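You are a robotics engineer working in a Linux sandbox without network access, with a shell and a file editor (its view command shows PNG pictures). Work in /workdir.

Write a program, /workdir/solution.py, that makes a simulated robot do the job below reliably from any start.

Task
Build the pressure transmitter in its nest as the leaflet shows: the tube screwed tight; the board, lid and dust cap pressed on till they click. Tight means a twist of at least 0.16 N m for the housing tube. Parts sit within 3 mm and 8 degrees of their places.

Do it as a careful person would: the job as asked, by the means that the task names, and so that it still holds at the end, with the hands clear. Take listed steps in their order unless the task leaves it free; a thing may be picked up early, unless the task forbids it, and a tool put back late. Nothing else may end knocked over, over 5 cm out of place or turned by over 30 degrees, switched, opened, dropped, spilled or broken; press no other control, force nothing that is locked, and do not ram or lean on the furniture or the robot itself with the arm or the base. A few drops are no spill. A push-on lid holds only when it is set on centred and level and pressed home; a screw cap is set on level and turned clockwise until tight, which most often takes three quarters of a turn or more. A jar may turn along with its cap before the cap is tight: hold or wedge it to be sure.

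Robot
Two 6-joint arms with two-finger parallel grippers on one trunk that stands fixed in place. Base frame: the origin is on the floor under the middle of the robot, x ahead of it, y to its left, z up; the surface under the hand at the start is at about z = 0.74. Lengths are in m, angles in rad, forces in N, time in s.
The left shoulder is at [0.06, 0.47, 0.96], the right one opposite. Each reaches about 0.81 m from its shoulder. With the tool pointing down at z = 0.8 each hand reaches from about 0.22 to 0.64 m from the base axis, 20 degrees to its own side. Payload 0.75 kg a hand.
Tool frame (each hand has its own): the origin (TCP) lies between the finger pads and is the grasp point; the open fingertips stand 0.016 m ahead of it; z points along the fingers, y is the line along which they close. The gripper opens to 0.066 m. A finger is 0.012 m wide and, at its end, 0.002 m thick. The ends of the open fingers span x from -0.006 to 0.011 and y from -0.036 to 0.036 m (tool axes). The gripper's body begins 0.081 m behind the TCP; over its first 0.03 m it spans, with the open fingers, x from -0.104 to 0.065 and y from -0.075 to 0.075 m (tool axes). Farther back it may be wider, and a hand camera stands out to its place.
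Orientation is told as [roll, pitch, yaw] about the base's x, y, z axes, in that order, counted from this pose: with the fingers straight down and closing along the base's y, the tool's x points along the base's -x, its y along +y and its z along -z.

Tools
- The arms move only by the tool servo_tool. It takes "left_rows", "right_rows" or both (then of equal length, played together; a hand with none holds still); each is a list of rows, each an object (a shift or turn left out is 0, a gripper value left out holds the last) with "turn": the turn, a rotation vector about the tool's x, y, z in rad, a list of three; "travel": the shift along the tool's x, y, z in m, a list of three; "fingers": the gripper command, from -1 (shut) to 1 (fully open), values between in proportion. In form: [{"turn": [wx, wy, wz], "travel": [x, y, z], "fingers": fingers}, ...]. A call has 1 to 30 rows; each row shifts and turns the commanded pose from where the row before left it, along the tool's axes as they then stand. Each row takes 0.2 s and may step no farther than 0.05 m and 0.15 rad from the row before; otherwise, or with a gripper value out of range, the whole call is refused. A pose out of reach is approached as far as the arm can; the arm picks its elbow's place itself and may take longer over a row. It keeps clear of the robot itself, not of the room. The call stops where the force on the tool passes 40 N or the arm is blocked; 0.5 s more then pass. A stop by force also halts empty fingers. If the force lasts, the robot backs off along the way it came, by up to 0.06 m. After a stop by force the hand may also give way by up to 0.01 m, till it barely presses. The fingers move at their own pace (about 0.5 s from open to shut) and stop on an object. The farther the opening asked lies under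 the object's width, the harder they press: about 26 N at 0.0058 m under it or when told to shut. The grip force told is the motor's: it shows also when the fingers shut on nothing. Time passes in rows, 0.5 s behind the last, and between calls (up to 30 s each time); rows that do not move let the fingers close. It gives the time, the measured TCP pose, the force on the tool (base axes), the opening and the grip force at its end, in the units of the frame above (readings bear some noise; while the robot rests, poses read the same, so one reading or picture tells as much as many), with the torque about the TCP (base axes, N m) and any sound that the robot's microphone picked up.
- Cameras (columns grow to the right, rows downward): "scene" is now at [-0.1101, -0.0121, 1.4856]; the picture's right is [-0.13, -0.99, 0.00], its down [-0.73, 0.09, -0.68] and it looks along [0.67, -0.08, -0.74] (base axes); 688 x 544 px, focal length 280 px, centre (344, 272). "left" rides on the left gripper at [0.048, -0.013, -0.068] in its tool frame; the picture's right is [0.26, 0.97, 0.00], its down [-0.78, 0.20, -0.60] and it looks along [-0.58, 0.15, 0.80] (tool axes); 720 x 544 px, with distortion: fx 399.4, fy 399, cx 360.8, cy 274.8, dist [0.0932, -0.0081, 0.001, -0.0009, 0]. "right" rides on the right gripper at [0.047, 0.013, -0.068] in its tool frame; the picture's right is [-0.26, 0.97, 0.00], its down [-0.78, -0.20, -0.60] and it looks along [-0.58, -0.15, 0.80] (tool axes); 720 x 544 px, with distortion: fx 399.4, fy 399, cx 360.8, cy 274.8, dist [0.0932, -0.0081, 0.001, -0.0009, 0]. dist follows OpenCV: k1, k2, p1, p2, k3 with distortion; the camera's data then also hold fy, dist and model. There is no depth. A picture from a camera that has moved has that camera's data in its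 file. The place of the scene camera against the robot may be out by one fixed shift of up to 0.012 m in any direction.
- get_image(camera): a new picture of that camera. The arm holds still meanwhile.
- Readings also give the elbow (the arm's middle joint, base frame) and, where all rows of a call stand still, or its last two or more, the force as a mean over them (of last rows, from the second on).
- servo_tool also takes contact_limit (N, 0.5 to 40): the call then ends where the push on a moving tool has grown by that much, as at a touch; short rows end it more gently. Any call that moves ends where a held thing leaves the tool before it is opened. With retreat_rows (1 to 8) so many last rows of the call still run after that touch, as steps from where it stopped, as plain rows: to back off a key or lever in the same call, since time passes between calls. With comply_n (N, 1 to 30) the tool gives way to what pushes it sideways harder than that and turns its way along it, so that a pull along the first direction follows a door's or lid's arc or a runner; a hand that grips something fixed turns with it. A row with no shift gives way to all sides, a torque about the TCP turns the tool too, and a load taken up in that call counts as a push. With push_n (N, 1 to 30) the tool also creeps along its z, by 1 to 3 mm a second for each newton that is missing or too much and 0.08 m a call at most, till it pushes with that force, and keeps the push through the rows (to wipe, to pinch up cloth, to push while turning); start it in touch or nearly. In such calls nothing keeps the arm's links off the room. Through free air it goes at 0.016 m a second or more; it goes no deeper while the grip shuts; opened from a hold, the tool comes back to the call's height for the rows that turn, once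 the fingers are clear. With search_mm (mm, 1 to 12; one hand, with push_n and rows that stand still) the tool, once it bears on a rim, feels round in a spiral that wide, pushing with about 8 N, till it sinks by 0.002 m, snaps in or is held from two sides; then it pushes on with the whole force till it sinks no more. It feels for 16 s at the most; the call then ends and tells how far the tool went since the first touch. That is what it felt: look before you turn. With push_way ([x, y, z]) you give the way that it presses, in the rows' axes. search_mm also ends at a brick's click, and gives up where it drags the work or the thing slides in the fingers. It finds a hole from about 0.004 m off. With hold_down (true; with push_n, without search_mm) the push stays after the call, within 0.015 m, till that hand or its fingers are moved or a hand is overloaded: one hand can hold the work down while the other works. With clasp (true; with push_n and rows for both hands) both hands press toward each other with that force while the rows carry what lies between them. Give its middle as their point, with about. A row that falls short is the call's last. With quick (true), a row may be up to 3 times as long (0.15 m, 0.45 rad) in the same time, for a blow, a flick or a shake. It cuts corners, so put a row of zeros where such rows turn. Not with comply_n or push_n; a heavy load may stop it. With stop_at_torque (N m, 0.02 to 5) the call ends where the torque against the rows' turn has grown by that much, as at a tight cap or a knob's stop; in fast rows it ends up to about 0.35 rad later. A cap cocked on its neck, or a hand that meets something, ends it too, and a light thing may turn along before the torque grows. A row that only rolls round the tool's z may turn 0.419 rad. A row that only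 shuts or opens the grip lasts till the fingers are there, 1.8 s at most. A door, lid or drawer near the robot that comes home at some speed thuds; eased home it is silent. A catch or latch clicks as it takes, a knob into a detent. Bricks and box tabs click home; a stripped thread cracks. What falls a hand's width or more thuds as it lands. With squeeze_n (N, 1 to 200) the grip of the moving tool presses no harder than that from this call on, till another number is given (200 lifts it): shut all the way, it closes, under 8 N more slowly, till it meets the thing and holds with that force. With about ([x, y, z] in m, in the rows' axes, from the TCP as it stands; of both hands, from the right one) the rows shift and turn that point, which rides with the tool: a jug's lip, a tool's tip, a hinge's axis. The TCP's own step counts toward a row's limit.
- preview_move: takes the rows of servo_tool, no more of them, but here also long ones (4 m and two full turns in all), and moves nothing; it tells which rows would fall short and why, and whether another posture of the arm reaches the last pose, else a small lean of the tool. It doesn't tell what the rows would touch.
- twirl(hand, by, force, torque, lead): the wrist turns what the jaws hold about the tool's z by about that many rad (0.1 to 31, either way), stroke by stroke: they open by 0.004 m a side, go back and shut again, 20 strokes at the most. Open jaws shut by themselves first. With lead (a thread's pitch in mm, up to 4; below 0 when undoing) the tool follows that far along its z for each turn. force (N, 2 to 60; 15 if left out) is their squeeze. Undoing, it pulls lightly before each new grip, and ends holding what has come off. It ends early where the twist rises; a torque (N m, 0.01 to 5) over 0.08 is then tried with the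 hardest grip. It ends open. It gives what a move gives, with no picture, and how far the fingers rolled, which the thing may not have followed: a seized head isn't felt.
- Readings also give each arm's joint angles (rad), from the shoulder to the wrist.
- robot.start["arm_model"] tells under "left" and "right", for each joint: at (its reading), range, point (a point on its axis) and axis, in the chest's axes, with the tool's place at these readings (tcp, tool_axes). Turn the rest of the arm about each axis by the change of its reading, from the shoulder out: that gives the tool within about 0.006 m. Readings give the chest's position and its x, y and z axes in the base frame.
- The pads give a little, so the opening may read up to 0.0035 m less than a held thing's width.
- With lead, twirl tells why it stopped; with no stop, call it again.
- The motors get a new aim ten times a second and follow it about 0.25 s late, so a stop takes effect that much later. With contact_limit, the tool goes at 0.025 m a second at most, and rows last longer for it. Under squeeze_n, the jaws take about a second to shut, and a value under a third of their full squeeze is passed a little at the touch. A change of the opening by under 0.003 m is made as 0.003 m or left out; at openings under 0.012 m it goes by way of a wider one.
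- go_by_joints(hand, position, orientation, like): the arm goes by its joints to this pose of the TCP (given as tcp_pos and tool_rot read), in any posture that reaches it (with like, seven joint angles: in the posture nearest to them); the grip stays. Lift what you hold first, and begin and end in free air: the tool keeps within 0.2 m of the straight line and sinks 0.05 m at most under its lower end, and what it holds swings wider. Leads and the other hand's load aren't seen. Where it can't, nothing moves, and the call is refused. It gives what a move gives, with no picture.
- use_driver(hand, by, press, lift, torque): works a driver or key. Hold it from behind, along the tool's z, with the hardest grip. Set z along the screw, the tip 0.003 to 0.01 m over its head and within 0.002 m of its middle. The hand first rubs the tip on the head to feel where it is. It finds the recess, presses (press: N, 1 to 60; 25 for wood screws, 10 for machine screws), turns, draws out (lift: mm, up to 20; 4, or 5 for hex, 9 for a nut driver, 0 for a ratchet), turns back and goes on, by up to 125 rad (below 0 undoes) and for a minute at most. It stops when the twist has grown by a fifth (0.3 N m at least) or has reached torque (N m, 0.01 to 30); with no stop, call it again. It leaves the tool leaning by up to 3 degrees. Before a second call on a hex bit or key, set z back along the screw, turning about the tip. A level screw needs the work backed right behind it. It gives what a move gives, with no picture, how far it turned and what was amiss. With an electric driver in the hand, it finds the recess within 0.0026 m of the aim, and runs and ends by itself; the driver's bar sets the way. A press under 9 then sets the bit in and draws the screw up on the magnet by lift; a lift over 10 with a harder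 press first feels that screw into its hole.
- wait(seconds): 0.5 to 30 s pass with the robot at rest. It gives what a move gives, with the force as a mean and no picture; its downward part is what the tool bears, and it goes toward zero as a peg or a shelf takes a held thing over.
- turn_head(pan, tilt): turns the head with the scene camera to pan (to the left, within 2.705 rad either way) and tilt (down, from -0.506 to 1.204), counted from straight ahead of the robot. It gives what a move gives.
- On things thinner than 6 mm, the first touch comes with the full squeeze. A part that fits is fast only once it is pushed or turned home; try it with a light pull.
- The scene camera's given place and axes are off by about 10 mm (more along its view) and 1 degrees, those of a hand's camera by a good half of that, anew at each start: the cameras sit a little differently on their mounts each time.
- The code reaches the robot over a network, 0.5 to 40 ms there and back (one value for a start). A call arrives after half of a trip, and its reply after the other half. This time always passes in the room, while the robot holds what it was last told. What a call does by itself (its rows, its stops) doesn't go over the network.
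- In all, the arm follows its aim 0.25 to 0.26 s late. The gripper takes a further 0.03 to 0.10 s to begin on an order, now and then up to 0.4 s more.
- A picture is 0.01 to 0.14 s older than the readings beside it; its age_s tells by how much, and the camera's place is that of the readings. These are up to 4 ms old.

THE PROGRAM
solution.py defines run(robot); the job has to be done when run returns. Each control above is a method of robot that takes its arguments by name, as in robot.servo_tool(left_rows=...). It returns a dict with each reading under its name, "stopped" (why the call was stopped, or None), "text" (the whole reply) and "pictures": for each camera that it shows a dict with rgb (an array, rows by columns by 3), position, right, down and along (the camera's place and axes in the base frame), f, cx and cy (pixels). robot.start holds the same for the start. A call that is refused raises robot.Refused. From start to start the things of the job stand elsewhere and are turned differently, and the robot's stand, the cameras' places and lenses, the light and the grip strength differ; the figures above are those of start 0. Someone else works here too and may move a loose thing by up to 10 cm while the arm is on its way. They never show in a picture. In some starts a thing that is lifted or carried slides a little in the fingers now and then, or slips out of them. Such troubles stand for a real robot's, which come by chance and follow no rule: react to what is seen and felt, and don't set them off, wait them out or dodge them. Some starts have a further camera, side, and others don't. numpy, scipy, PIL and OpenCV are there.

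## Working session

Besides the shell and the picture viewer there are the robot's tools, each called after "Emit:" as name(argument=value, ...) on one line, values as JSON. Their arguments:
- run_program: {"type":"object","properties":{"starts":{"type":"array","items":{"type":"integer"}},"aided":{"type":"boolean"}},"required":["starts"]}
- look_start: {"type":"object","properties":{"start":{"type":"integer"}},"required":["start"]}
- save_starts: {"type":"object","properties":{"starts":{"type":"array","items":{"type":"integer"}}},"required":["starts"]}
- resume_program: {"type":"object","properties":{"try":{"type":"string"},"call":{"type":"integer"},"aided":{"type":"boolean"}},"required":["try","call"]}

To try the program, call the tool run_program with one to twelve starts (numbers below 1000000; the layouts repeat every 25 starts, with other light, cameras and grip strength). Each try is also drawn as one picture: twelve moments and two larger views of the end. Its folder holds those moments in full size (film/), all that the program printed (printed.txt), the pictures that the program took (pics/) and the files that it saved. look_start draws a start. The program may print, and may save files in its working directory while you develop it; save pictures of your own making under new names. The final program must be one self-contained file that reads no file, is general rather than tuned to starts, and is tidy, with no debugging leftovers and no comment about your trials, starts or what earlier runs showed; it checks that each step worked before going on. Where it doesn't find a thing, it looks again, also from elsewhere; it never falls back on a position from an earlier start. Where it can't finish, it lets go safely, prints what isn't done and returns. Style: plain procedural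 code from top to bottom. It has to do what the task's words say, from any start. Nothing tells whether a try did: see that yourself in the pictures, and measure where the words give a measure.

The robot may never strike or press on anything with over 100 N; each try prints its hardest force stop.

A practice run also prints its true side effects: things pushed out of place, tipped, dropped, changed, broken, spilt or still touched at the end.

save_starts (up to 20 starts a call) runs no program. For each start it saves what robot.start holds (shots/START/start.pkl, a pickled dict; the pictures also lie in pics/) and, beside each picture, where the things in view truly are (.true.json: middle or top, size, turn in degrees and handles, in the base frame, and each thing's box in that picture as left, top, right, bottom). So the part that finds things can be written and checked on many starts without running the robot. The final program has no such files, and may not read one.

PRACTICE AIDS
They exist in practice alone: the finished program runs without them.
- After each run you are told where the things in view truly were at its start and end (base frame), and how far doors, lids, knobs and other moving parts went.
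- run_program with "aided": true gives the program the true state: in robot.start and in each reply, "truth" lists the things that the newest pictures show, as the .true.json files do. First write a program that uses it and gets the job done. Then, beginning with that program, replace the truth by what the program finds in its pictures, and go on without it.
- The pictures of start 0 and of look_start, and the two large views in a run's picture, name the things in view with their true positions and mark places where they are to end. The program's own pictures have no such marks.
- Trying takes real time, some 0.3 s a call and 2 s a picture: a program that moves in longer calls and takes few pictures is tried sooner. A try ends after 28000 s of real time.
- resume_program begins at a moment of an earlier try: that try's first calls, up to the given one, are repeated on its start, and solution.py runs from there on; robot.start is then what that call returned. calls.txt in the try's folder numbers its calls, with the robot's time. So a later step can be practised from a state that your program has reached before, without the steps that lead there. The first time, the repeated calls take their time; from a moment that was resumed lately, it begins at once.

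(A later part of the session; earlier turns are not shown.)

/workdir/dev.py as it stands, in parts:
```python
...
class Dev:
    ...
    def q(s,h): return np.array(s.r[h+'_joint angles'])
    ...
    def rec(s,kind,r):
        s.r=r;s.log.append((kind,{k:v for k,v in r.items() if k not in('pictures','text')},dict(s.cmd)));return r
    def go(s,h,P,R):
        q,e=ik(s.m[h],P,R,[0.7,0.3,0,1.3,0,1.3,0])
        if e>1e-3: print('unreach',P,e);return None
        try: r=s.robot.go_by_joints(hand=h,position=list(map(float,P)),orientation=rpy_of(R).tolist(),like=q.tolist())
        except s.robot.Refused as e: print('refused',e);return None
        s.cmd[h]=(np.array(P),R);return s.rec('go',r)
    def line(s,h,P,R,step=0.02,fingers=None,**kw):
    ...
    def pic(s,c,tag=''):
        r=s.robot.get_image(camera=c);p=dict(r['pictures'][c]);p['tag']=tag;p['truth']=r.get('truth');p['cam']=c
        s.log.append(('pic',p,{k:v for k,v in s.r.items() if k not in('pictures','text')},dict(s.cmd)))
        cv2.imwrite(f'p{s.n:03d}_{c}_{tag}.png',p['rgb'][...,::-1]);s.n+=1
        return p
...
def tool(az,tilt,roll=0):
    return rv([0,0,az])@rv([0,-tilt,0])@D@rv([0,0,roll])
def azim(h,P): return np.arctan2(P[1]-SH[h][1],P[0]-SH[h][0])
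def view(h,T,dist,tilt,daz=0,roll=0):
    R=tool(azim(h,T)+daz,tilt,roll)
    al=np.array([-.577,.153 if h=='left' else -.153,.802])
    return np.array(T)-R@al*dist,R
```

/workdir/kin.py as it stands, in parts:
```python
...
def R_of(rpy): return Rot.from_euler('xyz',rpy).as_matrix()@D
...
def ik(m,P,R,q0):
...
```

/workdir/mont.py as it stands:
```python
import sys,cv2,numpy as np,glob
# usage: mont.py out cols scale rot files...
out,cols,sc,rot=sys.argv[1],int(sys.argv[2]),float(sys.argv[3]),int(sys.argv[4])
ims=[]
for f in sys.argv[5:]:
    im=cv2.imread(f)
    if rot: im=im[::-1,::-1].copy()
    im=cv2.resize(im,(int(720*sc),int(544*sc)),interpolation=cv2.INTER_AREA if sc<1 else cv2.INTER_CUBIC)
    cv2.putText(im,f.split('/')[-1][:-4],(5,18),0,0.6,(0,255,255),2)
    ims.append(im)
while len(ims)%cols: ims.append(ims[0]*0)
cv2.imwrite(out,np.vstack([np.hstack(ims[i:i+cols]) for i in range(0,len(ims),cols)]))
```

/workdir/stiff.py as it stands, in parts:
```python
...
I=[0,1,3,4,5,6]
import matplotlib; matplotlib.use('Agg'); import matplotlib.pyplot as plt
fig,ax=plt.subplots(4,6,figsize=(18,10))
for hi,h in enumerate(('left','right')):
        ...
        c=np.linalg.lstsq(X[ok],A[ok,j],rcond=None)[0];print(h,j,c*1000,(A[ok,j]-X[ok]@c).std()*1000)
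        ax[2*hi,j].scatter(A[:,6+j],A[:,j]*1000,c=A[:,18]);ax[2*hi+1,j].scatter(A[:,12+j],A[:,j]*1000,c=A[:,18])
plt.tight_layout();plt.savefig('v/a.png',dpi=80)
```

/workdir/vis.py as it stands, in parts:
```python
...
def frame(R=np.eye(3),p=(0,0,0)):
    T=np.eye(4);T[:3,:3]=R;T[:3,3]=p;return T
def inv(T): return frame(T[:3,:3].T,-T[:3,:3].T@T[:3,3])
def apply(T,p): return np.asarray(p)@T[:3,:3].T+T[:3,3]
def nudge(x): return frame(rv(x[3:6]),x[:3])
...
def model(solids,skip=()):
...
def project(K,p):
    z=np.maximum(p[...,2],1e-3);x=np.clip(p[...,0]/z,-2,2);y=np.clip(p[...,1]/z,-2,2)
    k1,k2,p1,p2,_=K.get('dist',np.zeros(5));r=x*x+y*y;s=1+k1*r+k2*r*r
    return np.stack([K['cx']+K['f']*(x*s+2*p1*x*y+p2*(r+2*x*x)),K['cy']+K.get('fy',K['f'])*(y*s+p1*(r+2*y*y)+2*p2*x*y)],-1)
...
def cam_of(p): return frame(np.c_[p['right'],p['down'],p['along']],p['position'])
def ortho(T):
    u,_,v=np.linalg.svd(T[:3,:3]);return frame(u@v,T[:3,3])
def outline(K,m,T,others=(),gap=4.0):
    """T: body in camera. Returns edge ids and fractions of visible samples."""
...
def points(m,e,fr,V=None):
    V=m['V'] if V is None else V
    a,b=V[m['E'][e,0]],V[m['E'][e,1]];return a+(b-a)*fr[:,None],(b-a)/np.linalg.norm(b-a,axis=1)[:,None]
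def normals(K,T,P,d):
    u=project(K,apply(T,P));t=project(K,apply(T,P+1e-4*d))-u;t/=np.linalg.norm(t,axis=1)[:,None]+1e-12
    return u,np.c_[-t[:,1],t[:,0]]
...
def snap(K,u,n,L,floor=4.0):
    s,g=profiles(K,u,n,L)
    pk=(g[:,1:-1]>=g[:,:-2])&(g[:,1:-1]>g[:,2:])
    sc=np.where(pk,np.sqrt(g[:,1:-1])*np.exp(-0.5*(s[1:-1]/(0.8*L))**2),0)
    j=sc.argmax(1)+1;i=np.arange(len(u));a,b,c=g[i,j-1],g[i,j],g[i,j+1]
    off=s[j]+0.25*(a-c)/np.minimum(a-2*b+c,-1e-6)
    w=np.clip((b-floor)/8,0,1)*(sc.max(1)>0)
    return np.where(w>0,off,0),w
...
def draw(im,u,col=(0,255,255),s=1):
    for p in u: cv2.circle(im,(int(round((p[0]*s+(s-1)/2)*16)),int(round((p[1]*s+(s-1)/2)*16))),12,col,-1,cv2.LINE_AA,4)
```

```bash
cd /workdir; cat > plot.py <<'E'
import numpy as np,cv2
def panel(series,title='',w=300,h=240,line=False):
    im=np.full((h,w,3),255,np.uint8);X=np.concatenate([np.asarray(s[0],float) for s in series]);Y=np.concatenate([np.asarray(s[1],float) for s in series])
    x0,x1,y0,y1=X.min(),X.max()+1e-9,Y.min(),Y.max()+1e-9
    f=lambda x,y:(int(40+(w-50)*(x-x0)/(x1-x0)),int(h-20-(h-40)*(y-y0)/(y1-y0)))
    if y0<0<y1: cv2.line(im,f(x0,0),f(x1,0),(200,200,200))
    if x0<0<x1: cv2.line(im,f(0,y0),f(0,y1),(200,200,200))
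    for s,c in zip(series,[(200,0,0),(0,0,220),(0,150,0),(0,0,0),(200,0,200),(0,150,200)]*5):
        p=[f(x,y) for x,y in zip(s[0],s[1])]
        for a in p: cv2.circle(im,a,2,c,-1)
        if line: cv2.polylines(im,[np.array(p,np.int32)],False,c)
    for t,p in((f'{y1:.3g}',(0,25)),(f'{y0:.3g}',(0,h-22)),(f'{x0:.3g}',(35,h-4)),(f'{x1:.3g}',(w-45,h-4)),(title,(60,12))): cv2.putText(im,t,p,0,0.4,(0,0,0))
    return im
def save(ps,cols,out='v/a.png'):
    while len(ps)%cols: ps.append(ps[0]*0)
    cv2.imwrite(out,np.vstack([np.hstack(ps[i:i+cols]) for i in range(0,len(ps),cols)]))
E
python3 - <<'E'
s=open('/workdir/stiff.py').read()
s=s.replace("import matplotlib; matplotlib.use('Agg'); import matplotlib.pyplot as plt\nfig,ax=plt.subplots(4,6,figsize=(18,10))","import plot;ps=[None]*24")
s=s[:s.index("        ax[2*hi,j]")]+"""        ps[12*hi+j]=plot.panel([(A[o,6+j],A[o,j]*1000) for o in(ok,~ok)],f'{h}{j} tau',260,200);ps[12*hi+6+j]=plot.panel([(A[o,12+j],A[o,j]*1000) for o in(ok,~ok)],'grav',260,200)
plot.save(ps,6)
"""
open('/workdir/stiff.py','w').write(s)
E
python3 stiff.py
```

```text
left 0 [ 1.16  0.   -0.11] 1.1630565239482038
left 1 [ 6.92  2.15 -2.62] 4.158371017668314
left 2 [  7.19   6.9  -17.5 ] 4.443930276582968
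left 3 [-5.76  6.42  0.83] 4.949540468635329
left 4 [ 4.99 -3.45  0.76] 6.747855783868533
left 5 [-78.07   0.    -0.63] 3.7402167873370145
right 0 [-4.06  0.   -0.1 ] 1.5562510987484113
right 1 [ 7.03  2.55 -5.05] 2.5678322398665157
right 2 [ 6.96 -2.7  19.48] 4.045520260889011
right 3 [-5.22  3.17 -0.07] 3.1245684412711157
right 4 [3.35 3.99 0.26] 5.792830881593916
right 5 [-39.21   0.     0.09] 3.6540458793882418
```

View /workdir/v/a.png

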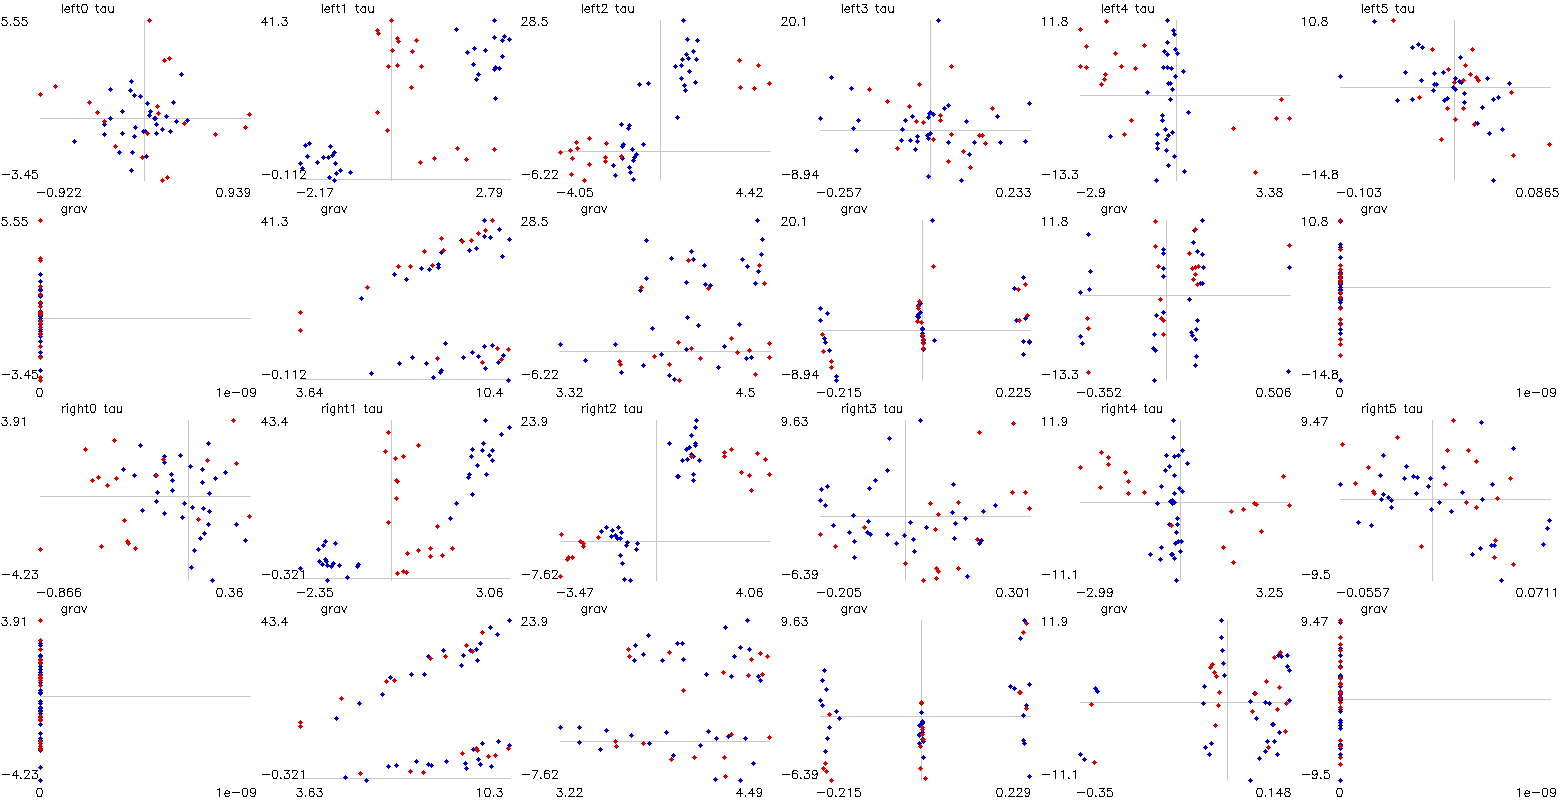

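```bash
cd /workdir; cat > solution.py <<'E'
import sys; sys.path.insert(0,'/workdir')
from dev import *
def run(robot):
    d=Dev(robot)
    d.go('left',np.array([0.30,0.25,0.90]),tool(-0.7,0))
    d.go('right',np.array([0.28,-0.25,0.90]),tool(0.7,0))
    for h in('left','right'):
        for f in (1,0.4,-0.2,-0.6,-1,1):
            r=d.rec('grip',robot.servo_tool(**{h+'_rows':[{'fingers':f}]*3}));print(h,f,r[h+'_opening'],r[h+'_gripper_force'],r['clock'])
            d.pic(h,'fing')
    T=np.array([0.33,0.0,0.88])
    P,R=view('right',T+[0,0,0.03],0.11,0.7);d.go('right',P,R)
    for roll in (0,0.8,1.57,-0.8):
        d.go('left',T,tool(azim('left',T),0,roll));d.pic('right','other')
    d.go('right',np.array([0.28,-0.25,0.90]),tool(0.7,0))
    h='left'
    robot.servo_tool(left_rows=[{'fingers':-1}]*3)
    T=np.array([0.36,0.0,0.79]);R=tool(azim(h,T),0.4,0);d.go(h,T+[0,0,.05],R)
    for i in range(40):
        r=d.line(h,T-[0,0,0.004*i],R)
        qc,_=ik(d.m[h],*d.cmd[h],d.q(h))
        print(d.cmd[h][0],r[h+'_tcp_pos'],((d.q(h)-qc)*1000).round(0)[[0,1,3,4,5,6]],r[h+'_wrist_force'],r[h+'_torque'],r['stopped'])
        if r['stopped']: print(r['text']);break
    d.pic('left','press')
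    for i in range(3):
        r=d.rec('x',robot.servo_tool(left_rows=[{'travel':[0,0,-0.01]}]));print(r[h+'_tcp_pos'],r[h+'_wrist_force'])
    d.save()
E
```

```text
(no output)
```

Emit:
run_program(starts=[1])

```text
start 1: the program ran to its end; ended at 44 s after 54 calls; force stops 1, the hardest at 48 N; side effects: none; picture: runs/008_start1/film.png
truly, at the start (base frame, m): pressure port middle [0.543, 0.083, 0.766], turned -62.0 degrees; sealing gasket middle [0.438, 0.134, 0.772], turned -91.0 degrees; measuring cell middle [0.451, 0.256, 0.747], turned -76.0 degrees; board carrier middle [0.513, -0.044, 0.752], turned 55.0 degrees; circuit board middle [0.438, 0.099, 0.781], turned -91.0 degrees; housing tube middle [0.414, -0.259, 0.761], turned -66.0 degrees; connector lid middle [0.445, -0.16, 0.754], turned 113.0 degrees; dust cap middle [0.515, -0.115, 0.748], turned 138.0 degrees; parts holder middle [0.438, 0.144, 0.757], turned -91.0 degrees
truly, at the end (base frame, m): pressure port middle [0.543, 0.083, 0.766], turned -62.0 degrees; sealing gasket middle [0.438, 0.134, 0.772], turned -91.0 degrees; measuring cell middle [0.451, 0.256, 0.747], turned -76.0 degrees; board carrier middle [0.513, -0.044, 0.752], turned 55.0 degrees; circuit board middle [0.438, 0.099, 0.781], turned -91.0 degrees; housing tube middle [0.414, -0.259, 0.761], turned -66.0 degrees; connector lid middle [0.445, -0.16, 0.754], turned 113.0 degrees; dust cap middle [0.515, -0.115, 0.748], turned 138.0 degrees; parts holder middle [0.438, 0.144, 0.757], turned -91.0 degrees; transmitter leaflet middle [0.712, -0.105, 0.873], turned -88.0 degrees
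.  2.  6. -2.] [0.5, -0.6, 3.1] [0.23, 0.13, -0.05] None
[0.36  0.    0.782] [0.3577, 0.002, 0.7775] [ 1.  6.  2.  2.  7. -2.] [0.0, 0.9, 3.8] [0.24, 0.1, -0.05] None
[0.36  0.    0.778] [0.3578, 0.0024, 0.7734] [ 1.  7.  1.  2.  6. -2.] [-0.3, 1.2, 2.9] [0.24, 0.11, -0.03] None
[0.36  0.    0.774] [0.3577, 0.0019, 0.7702] [ 1.  5.  3.  2.  5. -4.] [0.9, -0.7, 4.2] [0.22, 0.14, -0.01] None
[0.36 0.   0.77] [0.3574, 0.0025, 0.7653] [ 1.  6.  4.  2.  4. -4.] [-0.6, 1.5, 3.8] [0.23, 0.09, -0.02] None
[0.36  0.    0.766] [0.3578, 0.0022, 0.7625] [ 1.  3.  4.  2.  3. -4.] [0.1, -1.5, 3.3] [0.27, 0.11, 0.0] None
[0.36  0.    0.762] [0.3572, 0.0028, 0.7584] [ 1.  2.  5.  2.  8. -4.] [-4.7, 6.8, 8.5] [0.29, 0.12, -0.04] None
[0.36  0.    0.758] [0.3574, 0.0027, 0.7583] [ 1. -7.  5.  2. 16. -4.] [-7.0, 9.1, 16.0] [0.47, 0.27, -0.05] None
[0.36  0.    0.754] [0.3575, 0.0027, 0.7583] [  1. -16.   6.   2.  22.  -4.] [-10.0, 15.8, 24.5] [0.61, 0.3, -0.07] None
[0.36 0.   0.75] [0.3575, 0.0026, 0.7582] [  1. -25.   7.   3.  30.  -4.] [-12.6, 19.2, 29.1] [0.68, 0.38, -0.06] None
[0.36  0.    0.746] [0.3565, 0.0019, 0.7586] [  2. -34.   9.   5.  38.  -4.] [-2.1, 2.9, 0.6] [-0.24, -0.15, -0.04] stopped in row 1 (left hand): the force on the tool passed its limit at 48 N (the readings are from after the stop); the commanded pose is now the measured one
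clock: 42.0
left_tcp_pos: [0.3565, 0.0019, 0.7586]
left_tool_rot: [-0.002, -0.386, -1.005]
left_wrist_force: [-2.1, 2.9, 0.6]
left_torque: [-0.24, -0.15, -0.04]
left_opening: 0.0
left_gripper_force: 0.0
left_joint angles: [1.005, 0.757, 0.0, 1.513, 0.005, 0.485, -0.005]
left_elbow: [0.194, 0.2589, 1.1369]
right_tcp_pos: [0.2775, -0.2526, 0.8923]
right_tool_rot: [-0.003, 0.026, 0.705]
right_wrist_force: [-0.4, -1.1, 0.2]
right_torque: [0.04, -0.06, 0.01]
right_opening: 0.0659
right_gripper_force: 0.1
right_joint angles: [0.787, 0.014, 0.0, 2.149, -0.002, 1.005, 0.082]
right_elbow: [0.1049, -0.4249, 1.2589]
left joints allow a turn about the tool's z of: [2.967, -2.967]
chest position: [-0.0, -0.0001, 0.9602]
chest axes: [[1.0, -0.0001, 0.0], [0.0001, 1.0, 0.0], [0.0, 0.0, 1.0]]
head pan, tilt: [0.0, 0.859]
stops so far: 1, the hardest at 48 N
stopped in row 1 (left hand): the force on the tool passed its limit at 48 N (the readings are from after the stop); the commanded pose is now the measured one
[0.3537, 0.0064, 0.7586] [5.8, -10.0, -5.4]
[0.352, 0.0092, 0.7684] [5.4, -9.0, -6.1]
[0.3502, 0.0117, 0.7776] [5.4, -8.2, -5.9]
```

```bash
cd /workdir; R=runs/008_start1; head -12 $R/printed.txt; python3 mont.py v/a.png 3 0.8 1 $R/p000* $R/p002* $R/p004* $R/p007* $R/p012* $R/p013* $R/p014* $R/p015* $R/p016*
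```

```text
left 1 0.0659 0.1 4.4
left 0.4 0.046 0.1 5.8
left -0.2 0.026 0.1 7.1
left -0.6 0.0129 0.1 8.3
left -1 0.0 25.4 9.6
left 1 0.0657 0.1 11.2
right 1 0.0659 0.1 12.3
right 0.4 0.046 0.0 13.7
right -0.2 0.026 0.0 15.0
right -0.6 0.0129 0.0 16.4
right -1 0.0 26.2 17.7
right 1 0.0659 0.2 19.7
```

View /workdir/v/a.png

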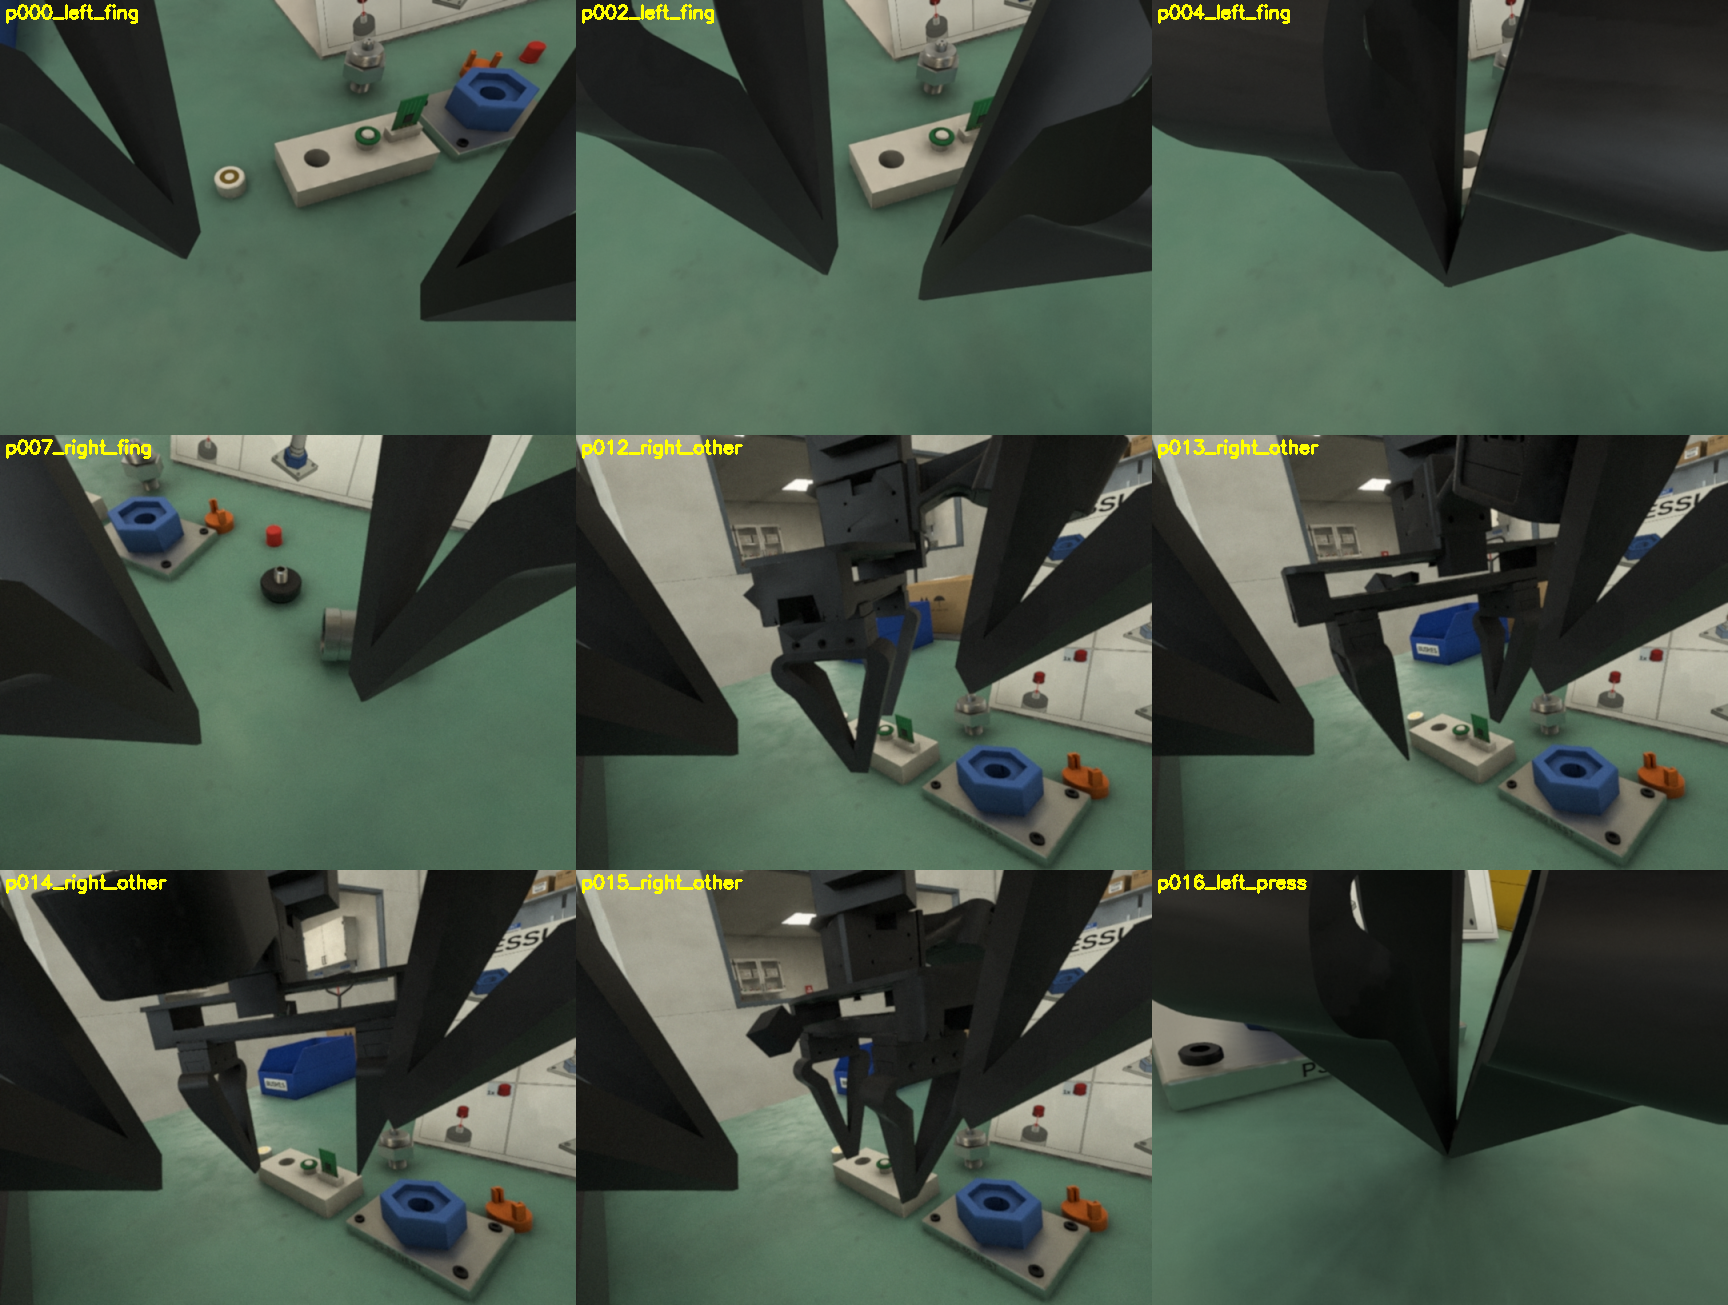

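```bash
cd /workdir; cat > fing.py <<'E'
import pickle,sys
from vis import *
from kin import R_of,fk,ik
from scipy.optimize import least_squares
np.set_printoptions(precision=2,suppress=True,linewidth=200)
m,log=pickle.load(open('runs/008_start1/log.pkl','rb'))
pics=[l for l in log if l[0]=='pic' and l[1]['tag']=='fing']
MO={'left':np.array([4.25,2.07,3.5,0.24,1.24,-2.06])/1000,'right':np.array([-1.6,3.06,1.08,9.2,-1.8,-1.5])/1000}
def X0(l):
    h=l[1]['cam'];r=l[2];return inv(frame(R_of(r[h+'_tool_rot']),r[h+'_tcp_pos']))@ortho(cam_of(l[1]))
# silhouette lines near each tip -> planes
def planes(l):
    K=l[1];g=cv2.GaussianBlur(K['rgb'].astype(np.float32),(0,0),1)
    dark=((g[...,1]-g[...,0]<14)&(g.max(2)<95)).astype(np.uint8);dark=cv2.morphologyEx(dark,cv2.MORPH_OPEN,np.ones((3,3)))
    X=X0(l)@nudge(MO[K['cam']]);o=l[2][K['cam']+'_opening'];out=[]
    cs=cv2.findContours(dark,cv2.RETR_LIST,cv2.CHAIN_APPROX_NONE)[0];c=np.vstack([k[:,0] for k in cs if len(k)>300]).astype(float)
    for sg in(-1,1):
        t=project(K,apply(inv(X),np.array([0,sg*o/2,.016])))
        k=[k for k in cs if len(k)>300];k=min(k,key=lambda k:np.linalg.norm(k[:,0]-t,axis=1).min())
        p=cv2.approxPolyDP(k,1.5,True)[:,0];i=np.linalg.norm(p-t,axis=1).argmin()
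        print(K['cam'],o,sg,t,[tuple(map(int,p[(i+j)%len(p)])) for j in range(-3,4)])
for l in pics: planes(l)
E
python3 fing.py
```

```text
left 0.0659 -1 [191.87 182.94] [(88, 361), (86, 359), (99, 335), (193, 188), (192, 144), (0, 143), (0, 481)]
left 0.0659 1 [473.27 249.87] [(600, 279), (496, 223), (486, 221), (470, 252), (470, 259), (527, 543), (664, 543)]
left 0.046 -1 [239.4  194.65] [(170, 354), (163, 352), (164, 347), (240, 200), (243, 158), (227, 156), (150, 162)]
left 0.046 1 [433.97 240.82] [(553, 270), (457, 214), (446, 211), (431, 245), (436, 291), (418, 297), (413, 303)]
left 0.026 -1 [285.28 206.11] [(259, 307), (248, 308), (252, 290), (284, 211), (290, 170), (279, 169), (153, 187)]
left 0.026 1 [394.62 232.03] [(668, 362), (414, 203), (406, 201), (393, 234), (412, 543), (547, 543), (533, 492)]
left 0.0129 -1 [314.2  213.02] [(294, 296), (289, 295), (290, 282), (313, 212), (319, 183), (318, 177), (299, 179)]
left 0.0129 1 [368.26 225.83] [(628, 358), (389, 198), (379, 194), (367, 228), (367, 306), (364, 310), (369, 340)]
left 0.0 -1 [341.59 219.62] [(591, 352), (567, 346), (352, 186), (343, 186), (122, 253), (35, 231), (0, 231)]
left 0.0 1 [341.59 219.62] [(591, 352), (567, 346), (352, 186), (343, 186), (122, 253), (35, 231), (0, 231)]
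left 0.0657 -1 [192.85 183.7 ] [(78, 372), (82, 369), (89, 352), (194, 187), (194, 146), (192, 144), (0, 144)]
left 0.0657 1 [472.55 250.07] [(612, 286), (493, 222), (486, 221), (470, 252), (470, 261), (527, 543), (663, 543)]
right 0.0659 -1 [235.29 252.69] [(268, 250), (261, 251), (247, 248), (241, 243), (229, 222), (222, 221), (51, 310)]
right 0.0659 1 [510.86 188.55] [(719, 142), (519, 144), (517, 146), (518, 188), (660, 415), (657, 417), (633, 410)]
right 0.046 -1 [273.47 243.96] [(308, 256), (290, 255), (285, 252), (283, 242), (267, 211), (259, 213), (205, 242)]
right 0.046 1 [464.9  199.47] [(485, 157), (470, 158), (469, 170), (473, 201), (563, 380), (561, 384), (548, 377)]
right 0.026 -1 [312.64 235.27] [(306, 451), (316, 309), (321, 282), (321, 234), (307, 201), (302, 202), (259, 229)]
right 0.026 1 [420.25 210.28] [(719, 207), (424, 170), (423, 179), (430, 214), (502, 393), (502, 399), (490, 411)]
right 0.0129 -1 [338.87 229.38] [(359, 332), (349, 337), (346, 334), (347, 231), (335, 195), (328, 196), (274, 232)]
right 0.0129 1 [392.22 216.99] [(410, 179), (395, 178), (394, 184), (401, 216), (458, 379), (464, 409), (469, 414)]
right 0.0 -1 [365.41 222.87] [(586, 246), (570, 248), (514, 229), (363, 186), (284, 243), (265, 253), (225, 248)]
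right 0.0 1 [365.41 222.87] [(586, 246), (570, 248), (514, 229), (363, 186), (284, 243), (265, 253), (225, 248)]
right 0.0659 -1 [235.01 252.79] [(269, 255), (266, 252), (251, 252), (243, 247), (228, 222), (223, 221), (103, 284)]
right 0.0659 1 [511.1  188.61] [(719, 143), (519, 144), (517, 148), (519, 190), (647, 391), (660, 415), (655, 417)]
```

```bash
cd /workdir; cat > fing2.py <<'E'
exec(open('fing.py').read().split('# silh')[0])
# tip inner back, tip inner front, tip thickness, base (z=-25) inner back (x,y), inner front (x,y), outer y front, outer y back
F=np.array([-1,9,16,0,1.0,-7,3,26,3,13,13.])
def fv(F,sg,o):
    xa,xb,z,y0,t,xc,yc,xd,yd,ye,yf=F;zb=-25
    v=np.array([[xa,y0,z],[xb,y0,z],[xa,y0+t,z],[xb,y0+t,z],[xc,yc,zb],[xd,yd,zb],[xd,ye,zb],[xc,yf,zb]])
    v[:,1]=sg*(v[:,1]+o*500);return v
pics=[l for l in pics if l[2][l[1]['cam']+'_opening']>0.01]
x=np.zeros(12)
def X(l,x):
    h=l[1]['cam'];return X0(l)@nudge(MO[h]+x[6*(h=='right'):][:6])
def samp(l,F,x,sg):
    K=l[1];o=l[2][K['cam']+'_opening'];M=model([fv(F,sg,o)]);M['crease'][:]=False;T=inv(X(l,x))
    e,fr=outline(K,M,T);P,d=points(M,e,fr);ok=P[:,2]>-0.02;e,fr,P,d=e[ok],fr[ok],P[ok],d[ok]
    return M,e,fr,*normals(K,T,P,d)
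for L in(25,20,15,10,8,5,4,3,3,2,2):
    obs=[]
    for l in pics:
        for sg in(-1,1):
            M,e,fr,u,n=samp(l,F,x,sg);off,w=snap(l[1],u,n,L,8);obs.append((l,sg,M,e,fr,u+n*off[:,None],n,w))
    def f(p):
        out=[]
        for l,sg,M,e,fr,u,n,w in obs:
            P=points(M,e,fr,fv(p[:11],sg,l[2][l[1]['cam']+'_opening'])/1000)[0]
            out.append(((project(l[1],apply(inv(X(l,p[11:]/1000)),P))-u)*n).sum(1)*w)
        return np.r_[np.concatenate(out),(p[:11]-F)*.3,p[11:14]*3,p[14:17],p[17:20]*.5,p[20:23]*.3]
    r=least_squares(f,np.r_[F,x*1000],loss='soft_l1',f_scale=L/6);F=r.x[:11];x=r.x[11:]/1000;print(L,F,x*1000,np.median(np.abs(r.fun)))
ims=[]
for l in [pics[i] for i in(0,2,6,8)]:
    im=l[1]['rgb'][...,::-1].copy()
    for sg in(-1,1): draw(im,samp(l,F,x,sg)[3])
    ims.append(im[::-1,::-1])
cv2.imwrite('v/a.png',np.vstack([np.hstack(ims[:2]),np.hstack(ims[2:])]))
for l in(pics[0],pics[-1]): print(X(l,x)*[1,1,1,1000])
E
python3 fing2.py
```

```text
25 [ -1.72   8.11  16.77   0.01  10.12 -15.63   4.12  16.36   3.    76.93  13.  ] [  0.02   0.07  -0.44  -0.43   0.77  -4.44  -0.4    1.59  -0.39   6.13 -14.56  12.07] 0.27896742653953766
20 [ -1.59   7.2   17.01  -0.15  -5.03 -17.36   4.4    4.32   3.    73.7   13.  ] [ 0.39 -0.07  0.09  0.39 -2.89  2.16 -2.66  0.45  0.62 -2.18  9.39  1.83] 0.14376405422033356
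15 [ -6.71   9.28   6.44  14.15 -11.67 -17.38   4.38  28.95   3.   -40.19  13.  ] [-0.19 -0.6   1.18  0.91  0.91 -4.98 -2.59 -0.63  2.05 -6.29 13.23 16.79] 0.2262643767634298Traceback (most recent call last):
  File "/workdir/fing2.py", line 20, in <module>
    M,e,fr,u,n=samp(l,F,x,sg);off,w=snap(l[1],u,n,L,8);obs.append((l,sg,M,e,fr,u+n*off[:,None],n,w))
                                    ~~~~^^^^^^^^^^^^^^
  File "/workdir/vis.py", line 80, in snap
    s,g=profiles(K,u,n,L)
        ~~~~~~~~^^^^^^^^^
  File "/workdir/vis.py", line 77, in profiles
    acc=acc+cv2.remap(prep(K),g[...,0],g[...,1],cv2.INTER_CUBIC,borderMode=cv2.BORDER_REPLICATE)/3
            ~~~~~~~~~^^^^^^^^^^^^^^^^^^^^^^^^^^^^^^^^^^^^^^^^^^^^^^^^^^^^^^^^^^^^^^^^^^^^^^^^^^^
cv2.error: OpenCV(4.12.0) /io/opencv/modules/imgproc/src/imgwarp.cpp:1703: error: (-215:Assertion failed) !_map1.empty() in function 'remap'
```

View /workdir/v/a.png

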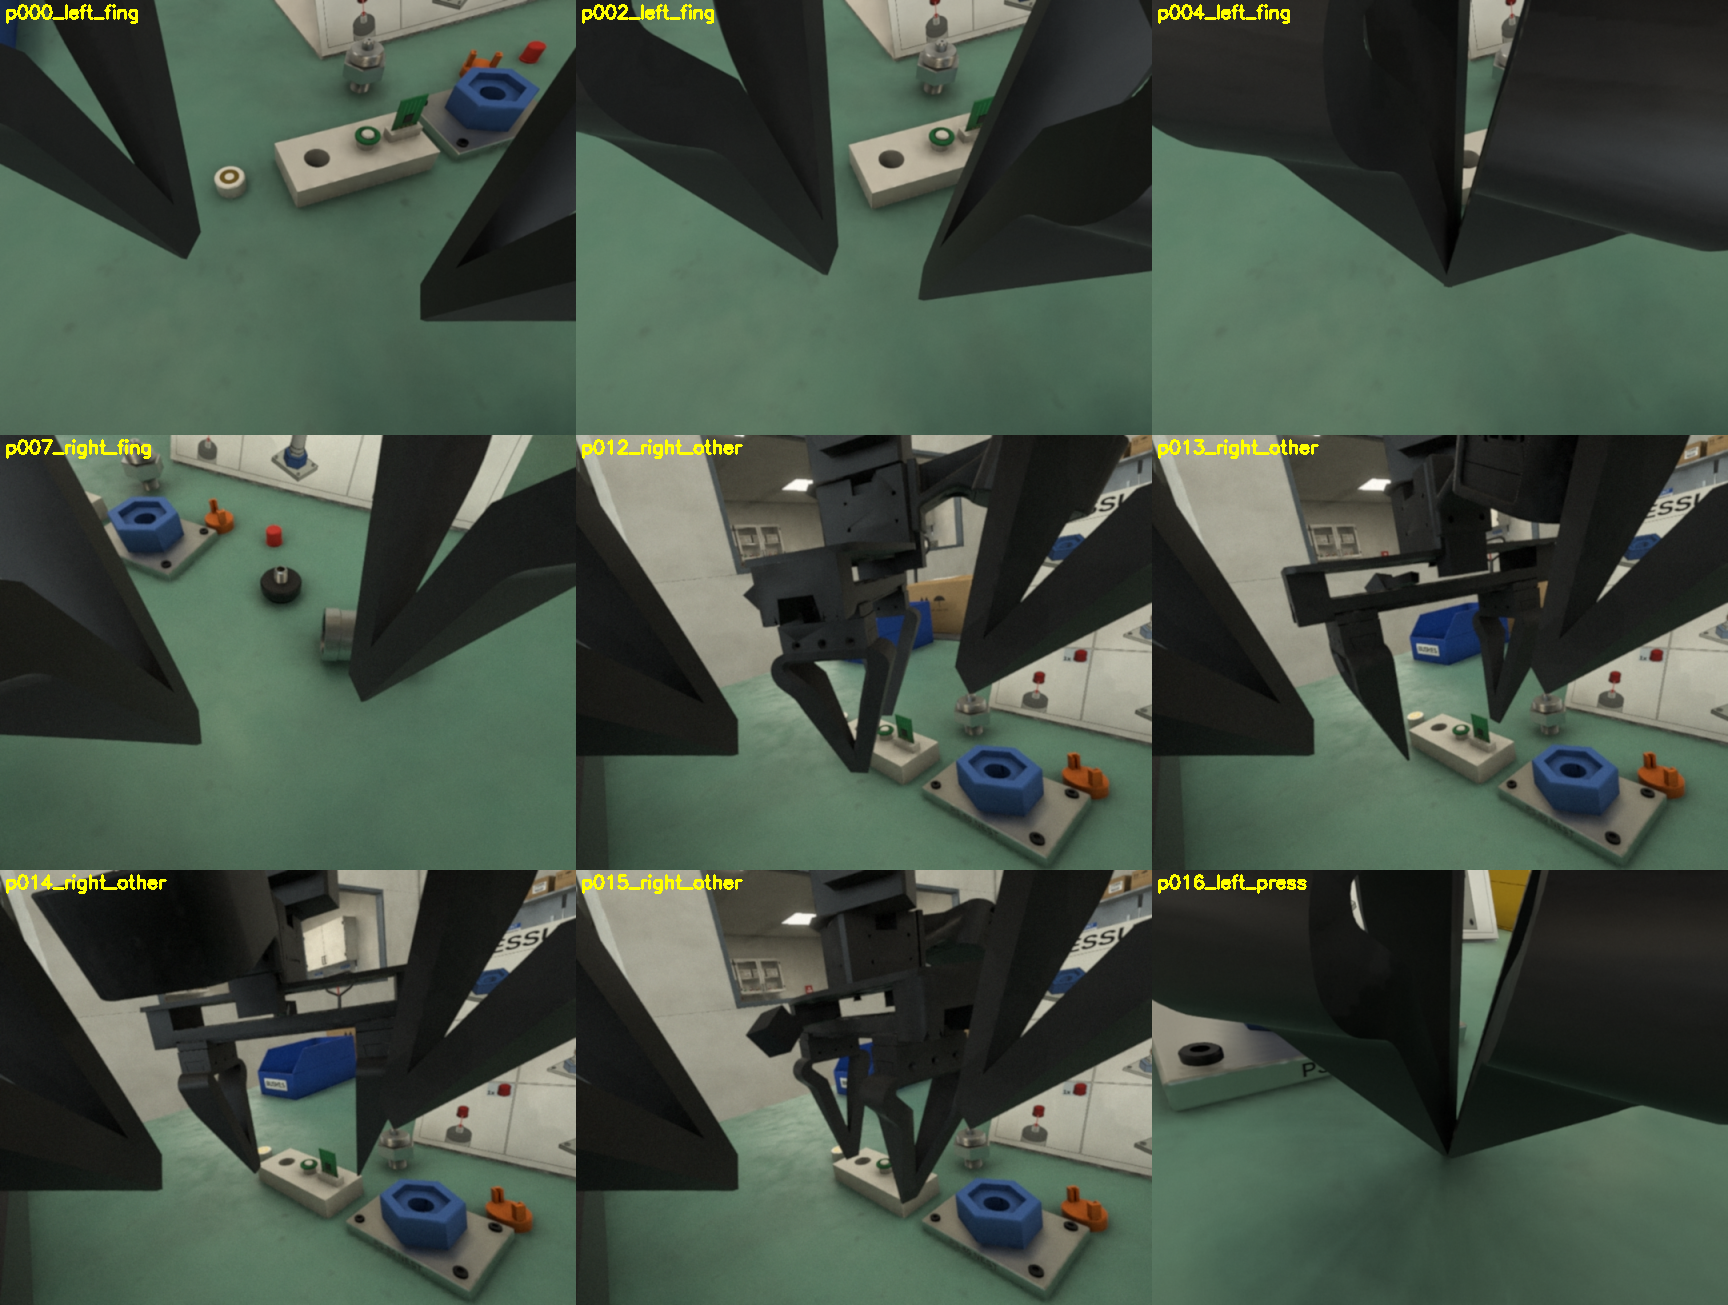

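```bash
cd /workdir; cat > fing2.py <<'E'
exec(open('fing.py').read().split('# silh')[0])
# corner A(back) xyz, corner B(front) xyz, back edge end xy at z=-15, front edge end xy at z=-15
F=np.array([-1.6,0,16.8, 8,0.3,16.8, -13.5,3.3, 21,10.])
def pts(F,sg,o):
    A,B=F[:3],F[3:6];C=np.r_[F[6:8],-15];E=np.r_[F[8:10],-15];P=[];d=[]
    for a,b,t in((A,B,np.linspace(.2,.8,8)),(A,C,np.linspace(.1,1,20)),(B,E,np.linspace(.1,.8,20))):
        P.append(a+(b-a)*t[:,None]);d.append(np.tile((b-a)/np.linalg.norm(b-a),(len(t),1)))
    P=np.vstack(P)/1000+[0,o/2,0];return P*[1,sg,1],np.vstack(d)*[1,sg,1]
pics=[l for l in pics if l[2][l[1]['cam']+'_opening']>0.02]
x=np.zeros(12)
def X(l,x):
    h=l[1]['cam'];return X0(l)@nudge(MO[h]+x[6*(h=='right'):][:6])
def samp(l,F,x,sg):
    K=l[1];return normals(K,inv(X(l,x)),*pts(F,sg,l[2][K['cam']+'_opening']))
for L in(20,20,15,10,8,5,4,3,3,2,2):
    obs=[]
    for l in pics:
        for sg in(-1,1):
            u,n=samp(l,F,x,sg);off,w=snap(l[1],u,n,L,8);obs.append((l,sg,u+n*off[:,None],n,w))
    def f(p):
        out=[((samp(l,p[:10],p[10:]/1000,sg)[0]-u)*n).sum(1)*w for l,sg,u,n,w in obs]
        return np.r_[np.concatenate(out),(p[:10]-F)*3,p[10:13]*3,p[13:16],p[16:19]*.5,p[19:22]*.3]
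    r=least_squares(f,np.r_[F,x*1000],loss='soft_l1',f_scale=L/6);F=r.x[:10];x=r.x[10:]/1000;print(L,F,x*1000,np.median(np.abs(r.fun)))
ims=[]
for l in [pics[i] for i in(0,2,5,6)]:
    im=l[1]['rgb'][...,::-1].copy()
    for sg in(-1,1): draw(im,samp(l,F,x,sg)[0])
    ims.append(im[::-1,::-1])
cv2.imwrite('v/b.png',cv2.resize(np.vstack([np.hstack(ims[:2]),np.hstack(ims[2:])]),None,fx=.7,fy=.7,interpolation=cv2.INTER_AREA))
np.set_printoptions(precision=4)
for l in(pics[0],pics[-1]): print(X(l,x)*[1,1,1,1000],X0(l)*[1,1,1,1000])
E
python3 fing2.py
```

```text
20 [ -1.48  -0.13  16.86   8.33   0.33  17.73 -12.88   3.04  15.2   29.25] [ -0.01   0.1   -0.4   -0.01   1.02  -4.43  -0.76   0.77   0.11  -0.69 -10.6   16.73] 0.38250735402318636
20 [ -1.14  -0.2   17.58   9.32  -0.24  17.5  -13.29   3.3   11.87  27.28] [ 0.19 -0.82  0.37  0.12  0.06  0.2  -2.05 -0.24  0.9  -1.55  1.75  5.88] 0.2672236899402364
15 [ -1.44  -0.18  17.66   8.98  -0.13  17.56 -13.55   3.26  14.62  16.75] [-0.03 -0.41  0.43  0.42  1.27 -1.48 -1.61  0.1   1.01 -1.26 -1.89  7.83] 0.2351110541713351
10 [ -1.44  -0.16  17.24   8.68   0.11  17.8  -13.23   3.17  14.48  17.08] [ 0.   -0.16  0.    0.43  0.99 -2.52 -1.74  0.36  0.55 -1.37 -0.53  8.97] 0.20424122117007829
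8 [ -1.44  -0.17  17.07   8.61   0.15  17.89 -13.21   3.17  14.41  17.22] [ 0.01 -0.12 -0.06  0.29  0.96 -2.56 -1.75  0.41  0.49 -1.44 -0.38  8.99] 0.20076937854733537
5 [ -1.44  -0.18  17.     8.57   0.16  17.91 -13.23   3.17  14.37  17.26] [-0.01 -0.11 -0.06  0.2   1.04 -2.59 -1.75  0.42  0.49 -1.59 -0.27  9.  ] 0.20012589192492544
4 [ -1.46  -0.18  16.98   8.55   0.15  17.9  -13.25   3.18  14.35  17.28] [-0.02 -0.09 -0.06  0.17  1.1  -2.58 -1.75  0.44  0.49 -1.65 -0.28  8.98] 0.19656129299732014
3 [ -1.48  -0.18  16.98   8.54   0.15  17.88 -13.28   3.18  14.33  17.29] [-0.03 -0.08 -0.05  0.13  1.22 -2.56 -1.74  0.44  0.5  -1.73 -0.28  8.98] 0.19241041765658773
3 [ -1.49  -0.18  16.98   8.53   0.15  17.87 -13.29   3.18  14.31  17.3 ] [-0.03 -0.07 -0.04  0.12  1.22 -2.56 -1.73  0.46  0.51 -1.65 -0.33  8.98] 0.19211366999340396
2 [ -1.5   -0.18  16.98   8.52   0.14  17.85 -13.31   3.19  14.3   17.31] [-0.05 -0.07 -0.05  0.09  1.38 -2.49 -1.74  0.45  0.51 -1.87 -0.24  9.04] 0.1888690873461786
2 [ -1.51  -0.18  16.98   8.52   0.14  17.84 -13.33   3.19  14.29  17.32] [-0.05 -0.06 -0.04  0.09  1.38 -2.49 -1.73  0.46  0.52 -1.87 -0.33  9.  ] 0.18637717796446002
[[   0.2623   -0.7748   -0.5753   44.559 ]
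 [   0.965     0.2103    0.1568   -7.4969]
 [  -0.0005   -0.5962    0.8028  -66.1285]
 [   0.        0.        0.     1000.    ]] [[   0.2573   -0.7758   -0.5762   47.0319]
 [   0.9663    0.2058    0.1544  -12.5004]
 [  -0.0012   -0.5965    0.8026  -67.6999]
 [   0.        0.        0.     1000.    ]]
[[  -0.2617   -0.7772   -0.5723   44.1242]
 [   0.9651   -0.2133   -0.1517    8.8034]
 [  -0.0042   -0.5921    0.8059  -66.7395]
 [   0.        0.        0.     1000.    ]] [[  -0.2546   -0.7749   -0.5786   46.9289]
 [   0.967    -0.2049   -0.1511   12.9852]
 [  -0.0014   -0.598     0.8015  -65.9189]
 [   0.        0.        0.     1000.    ]]
```

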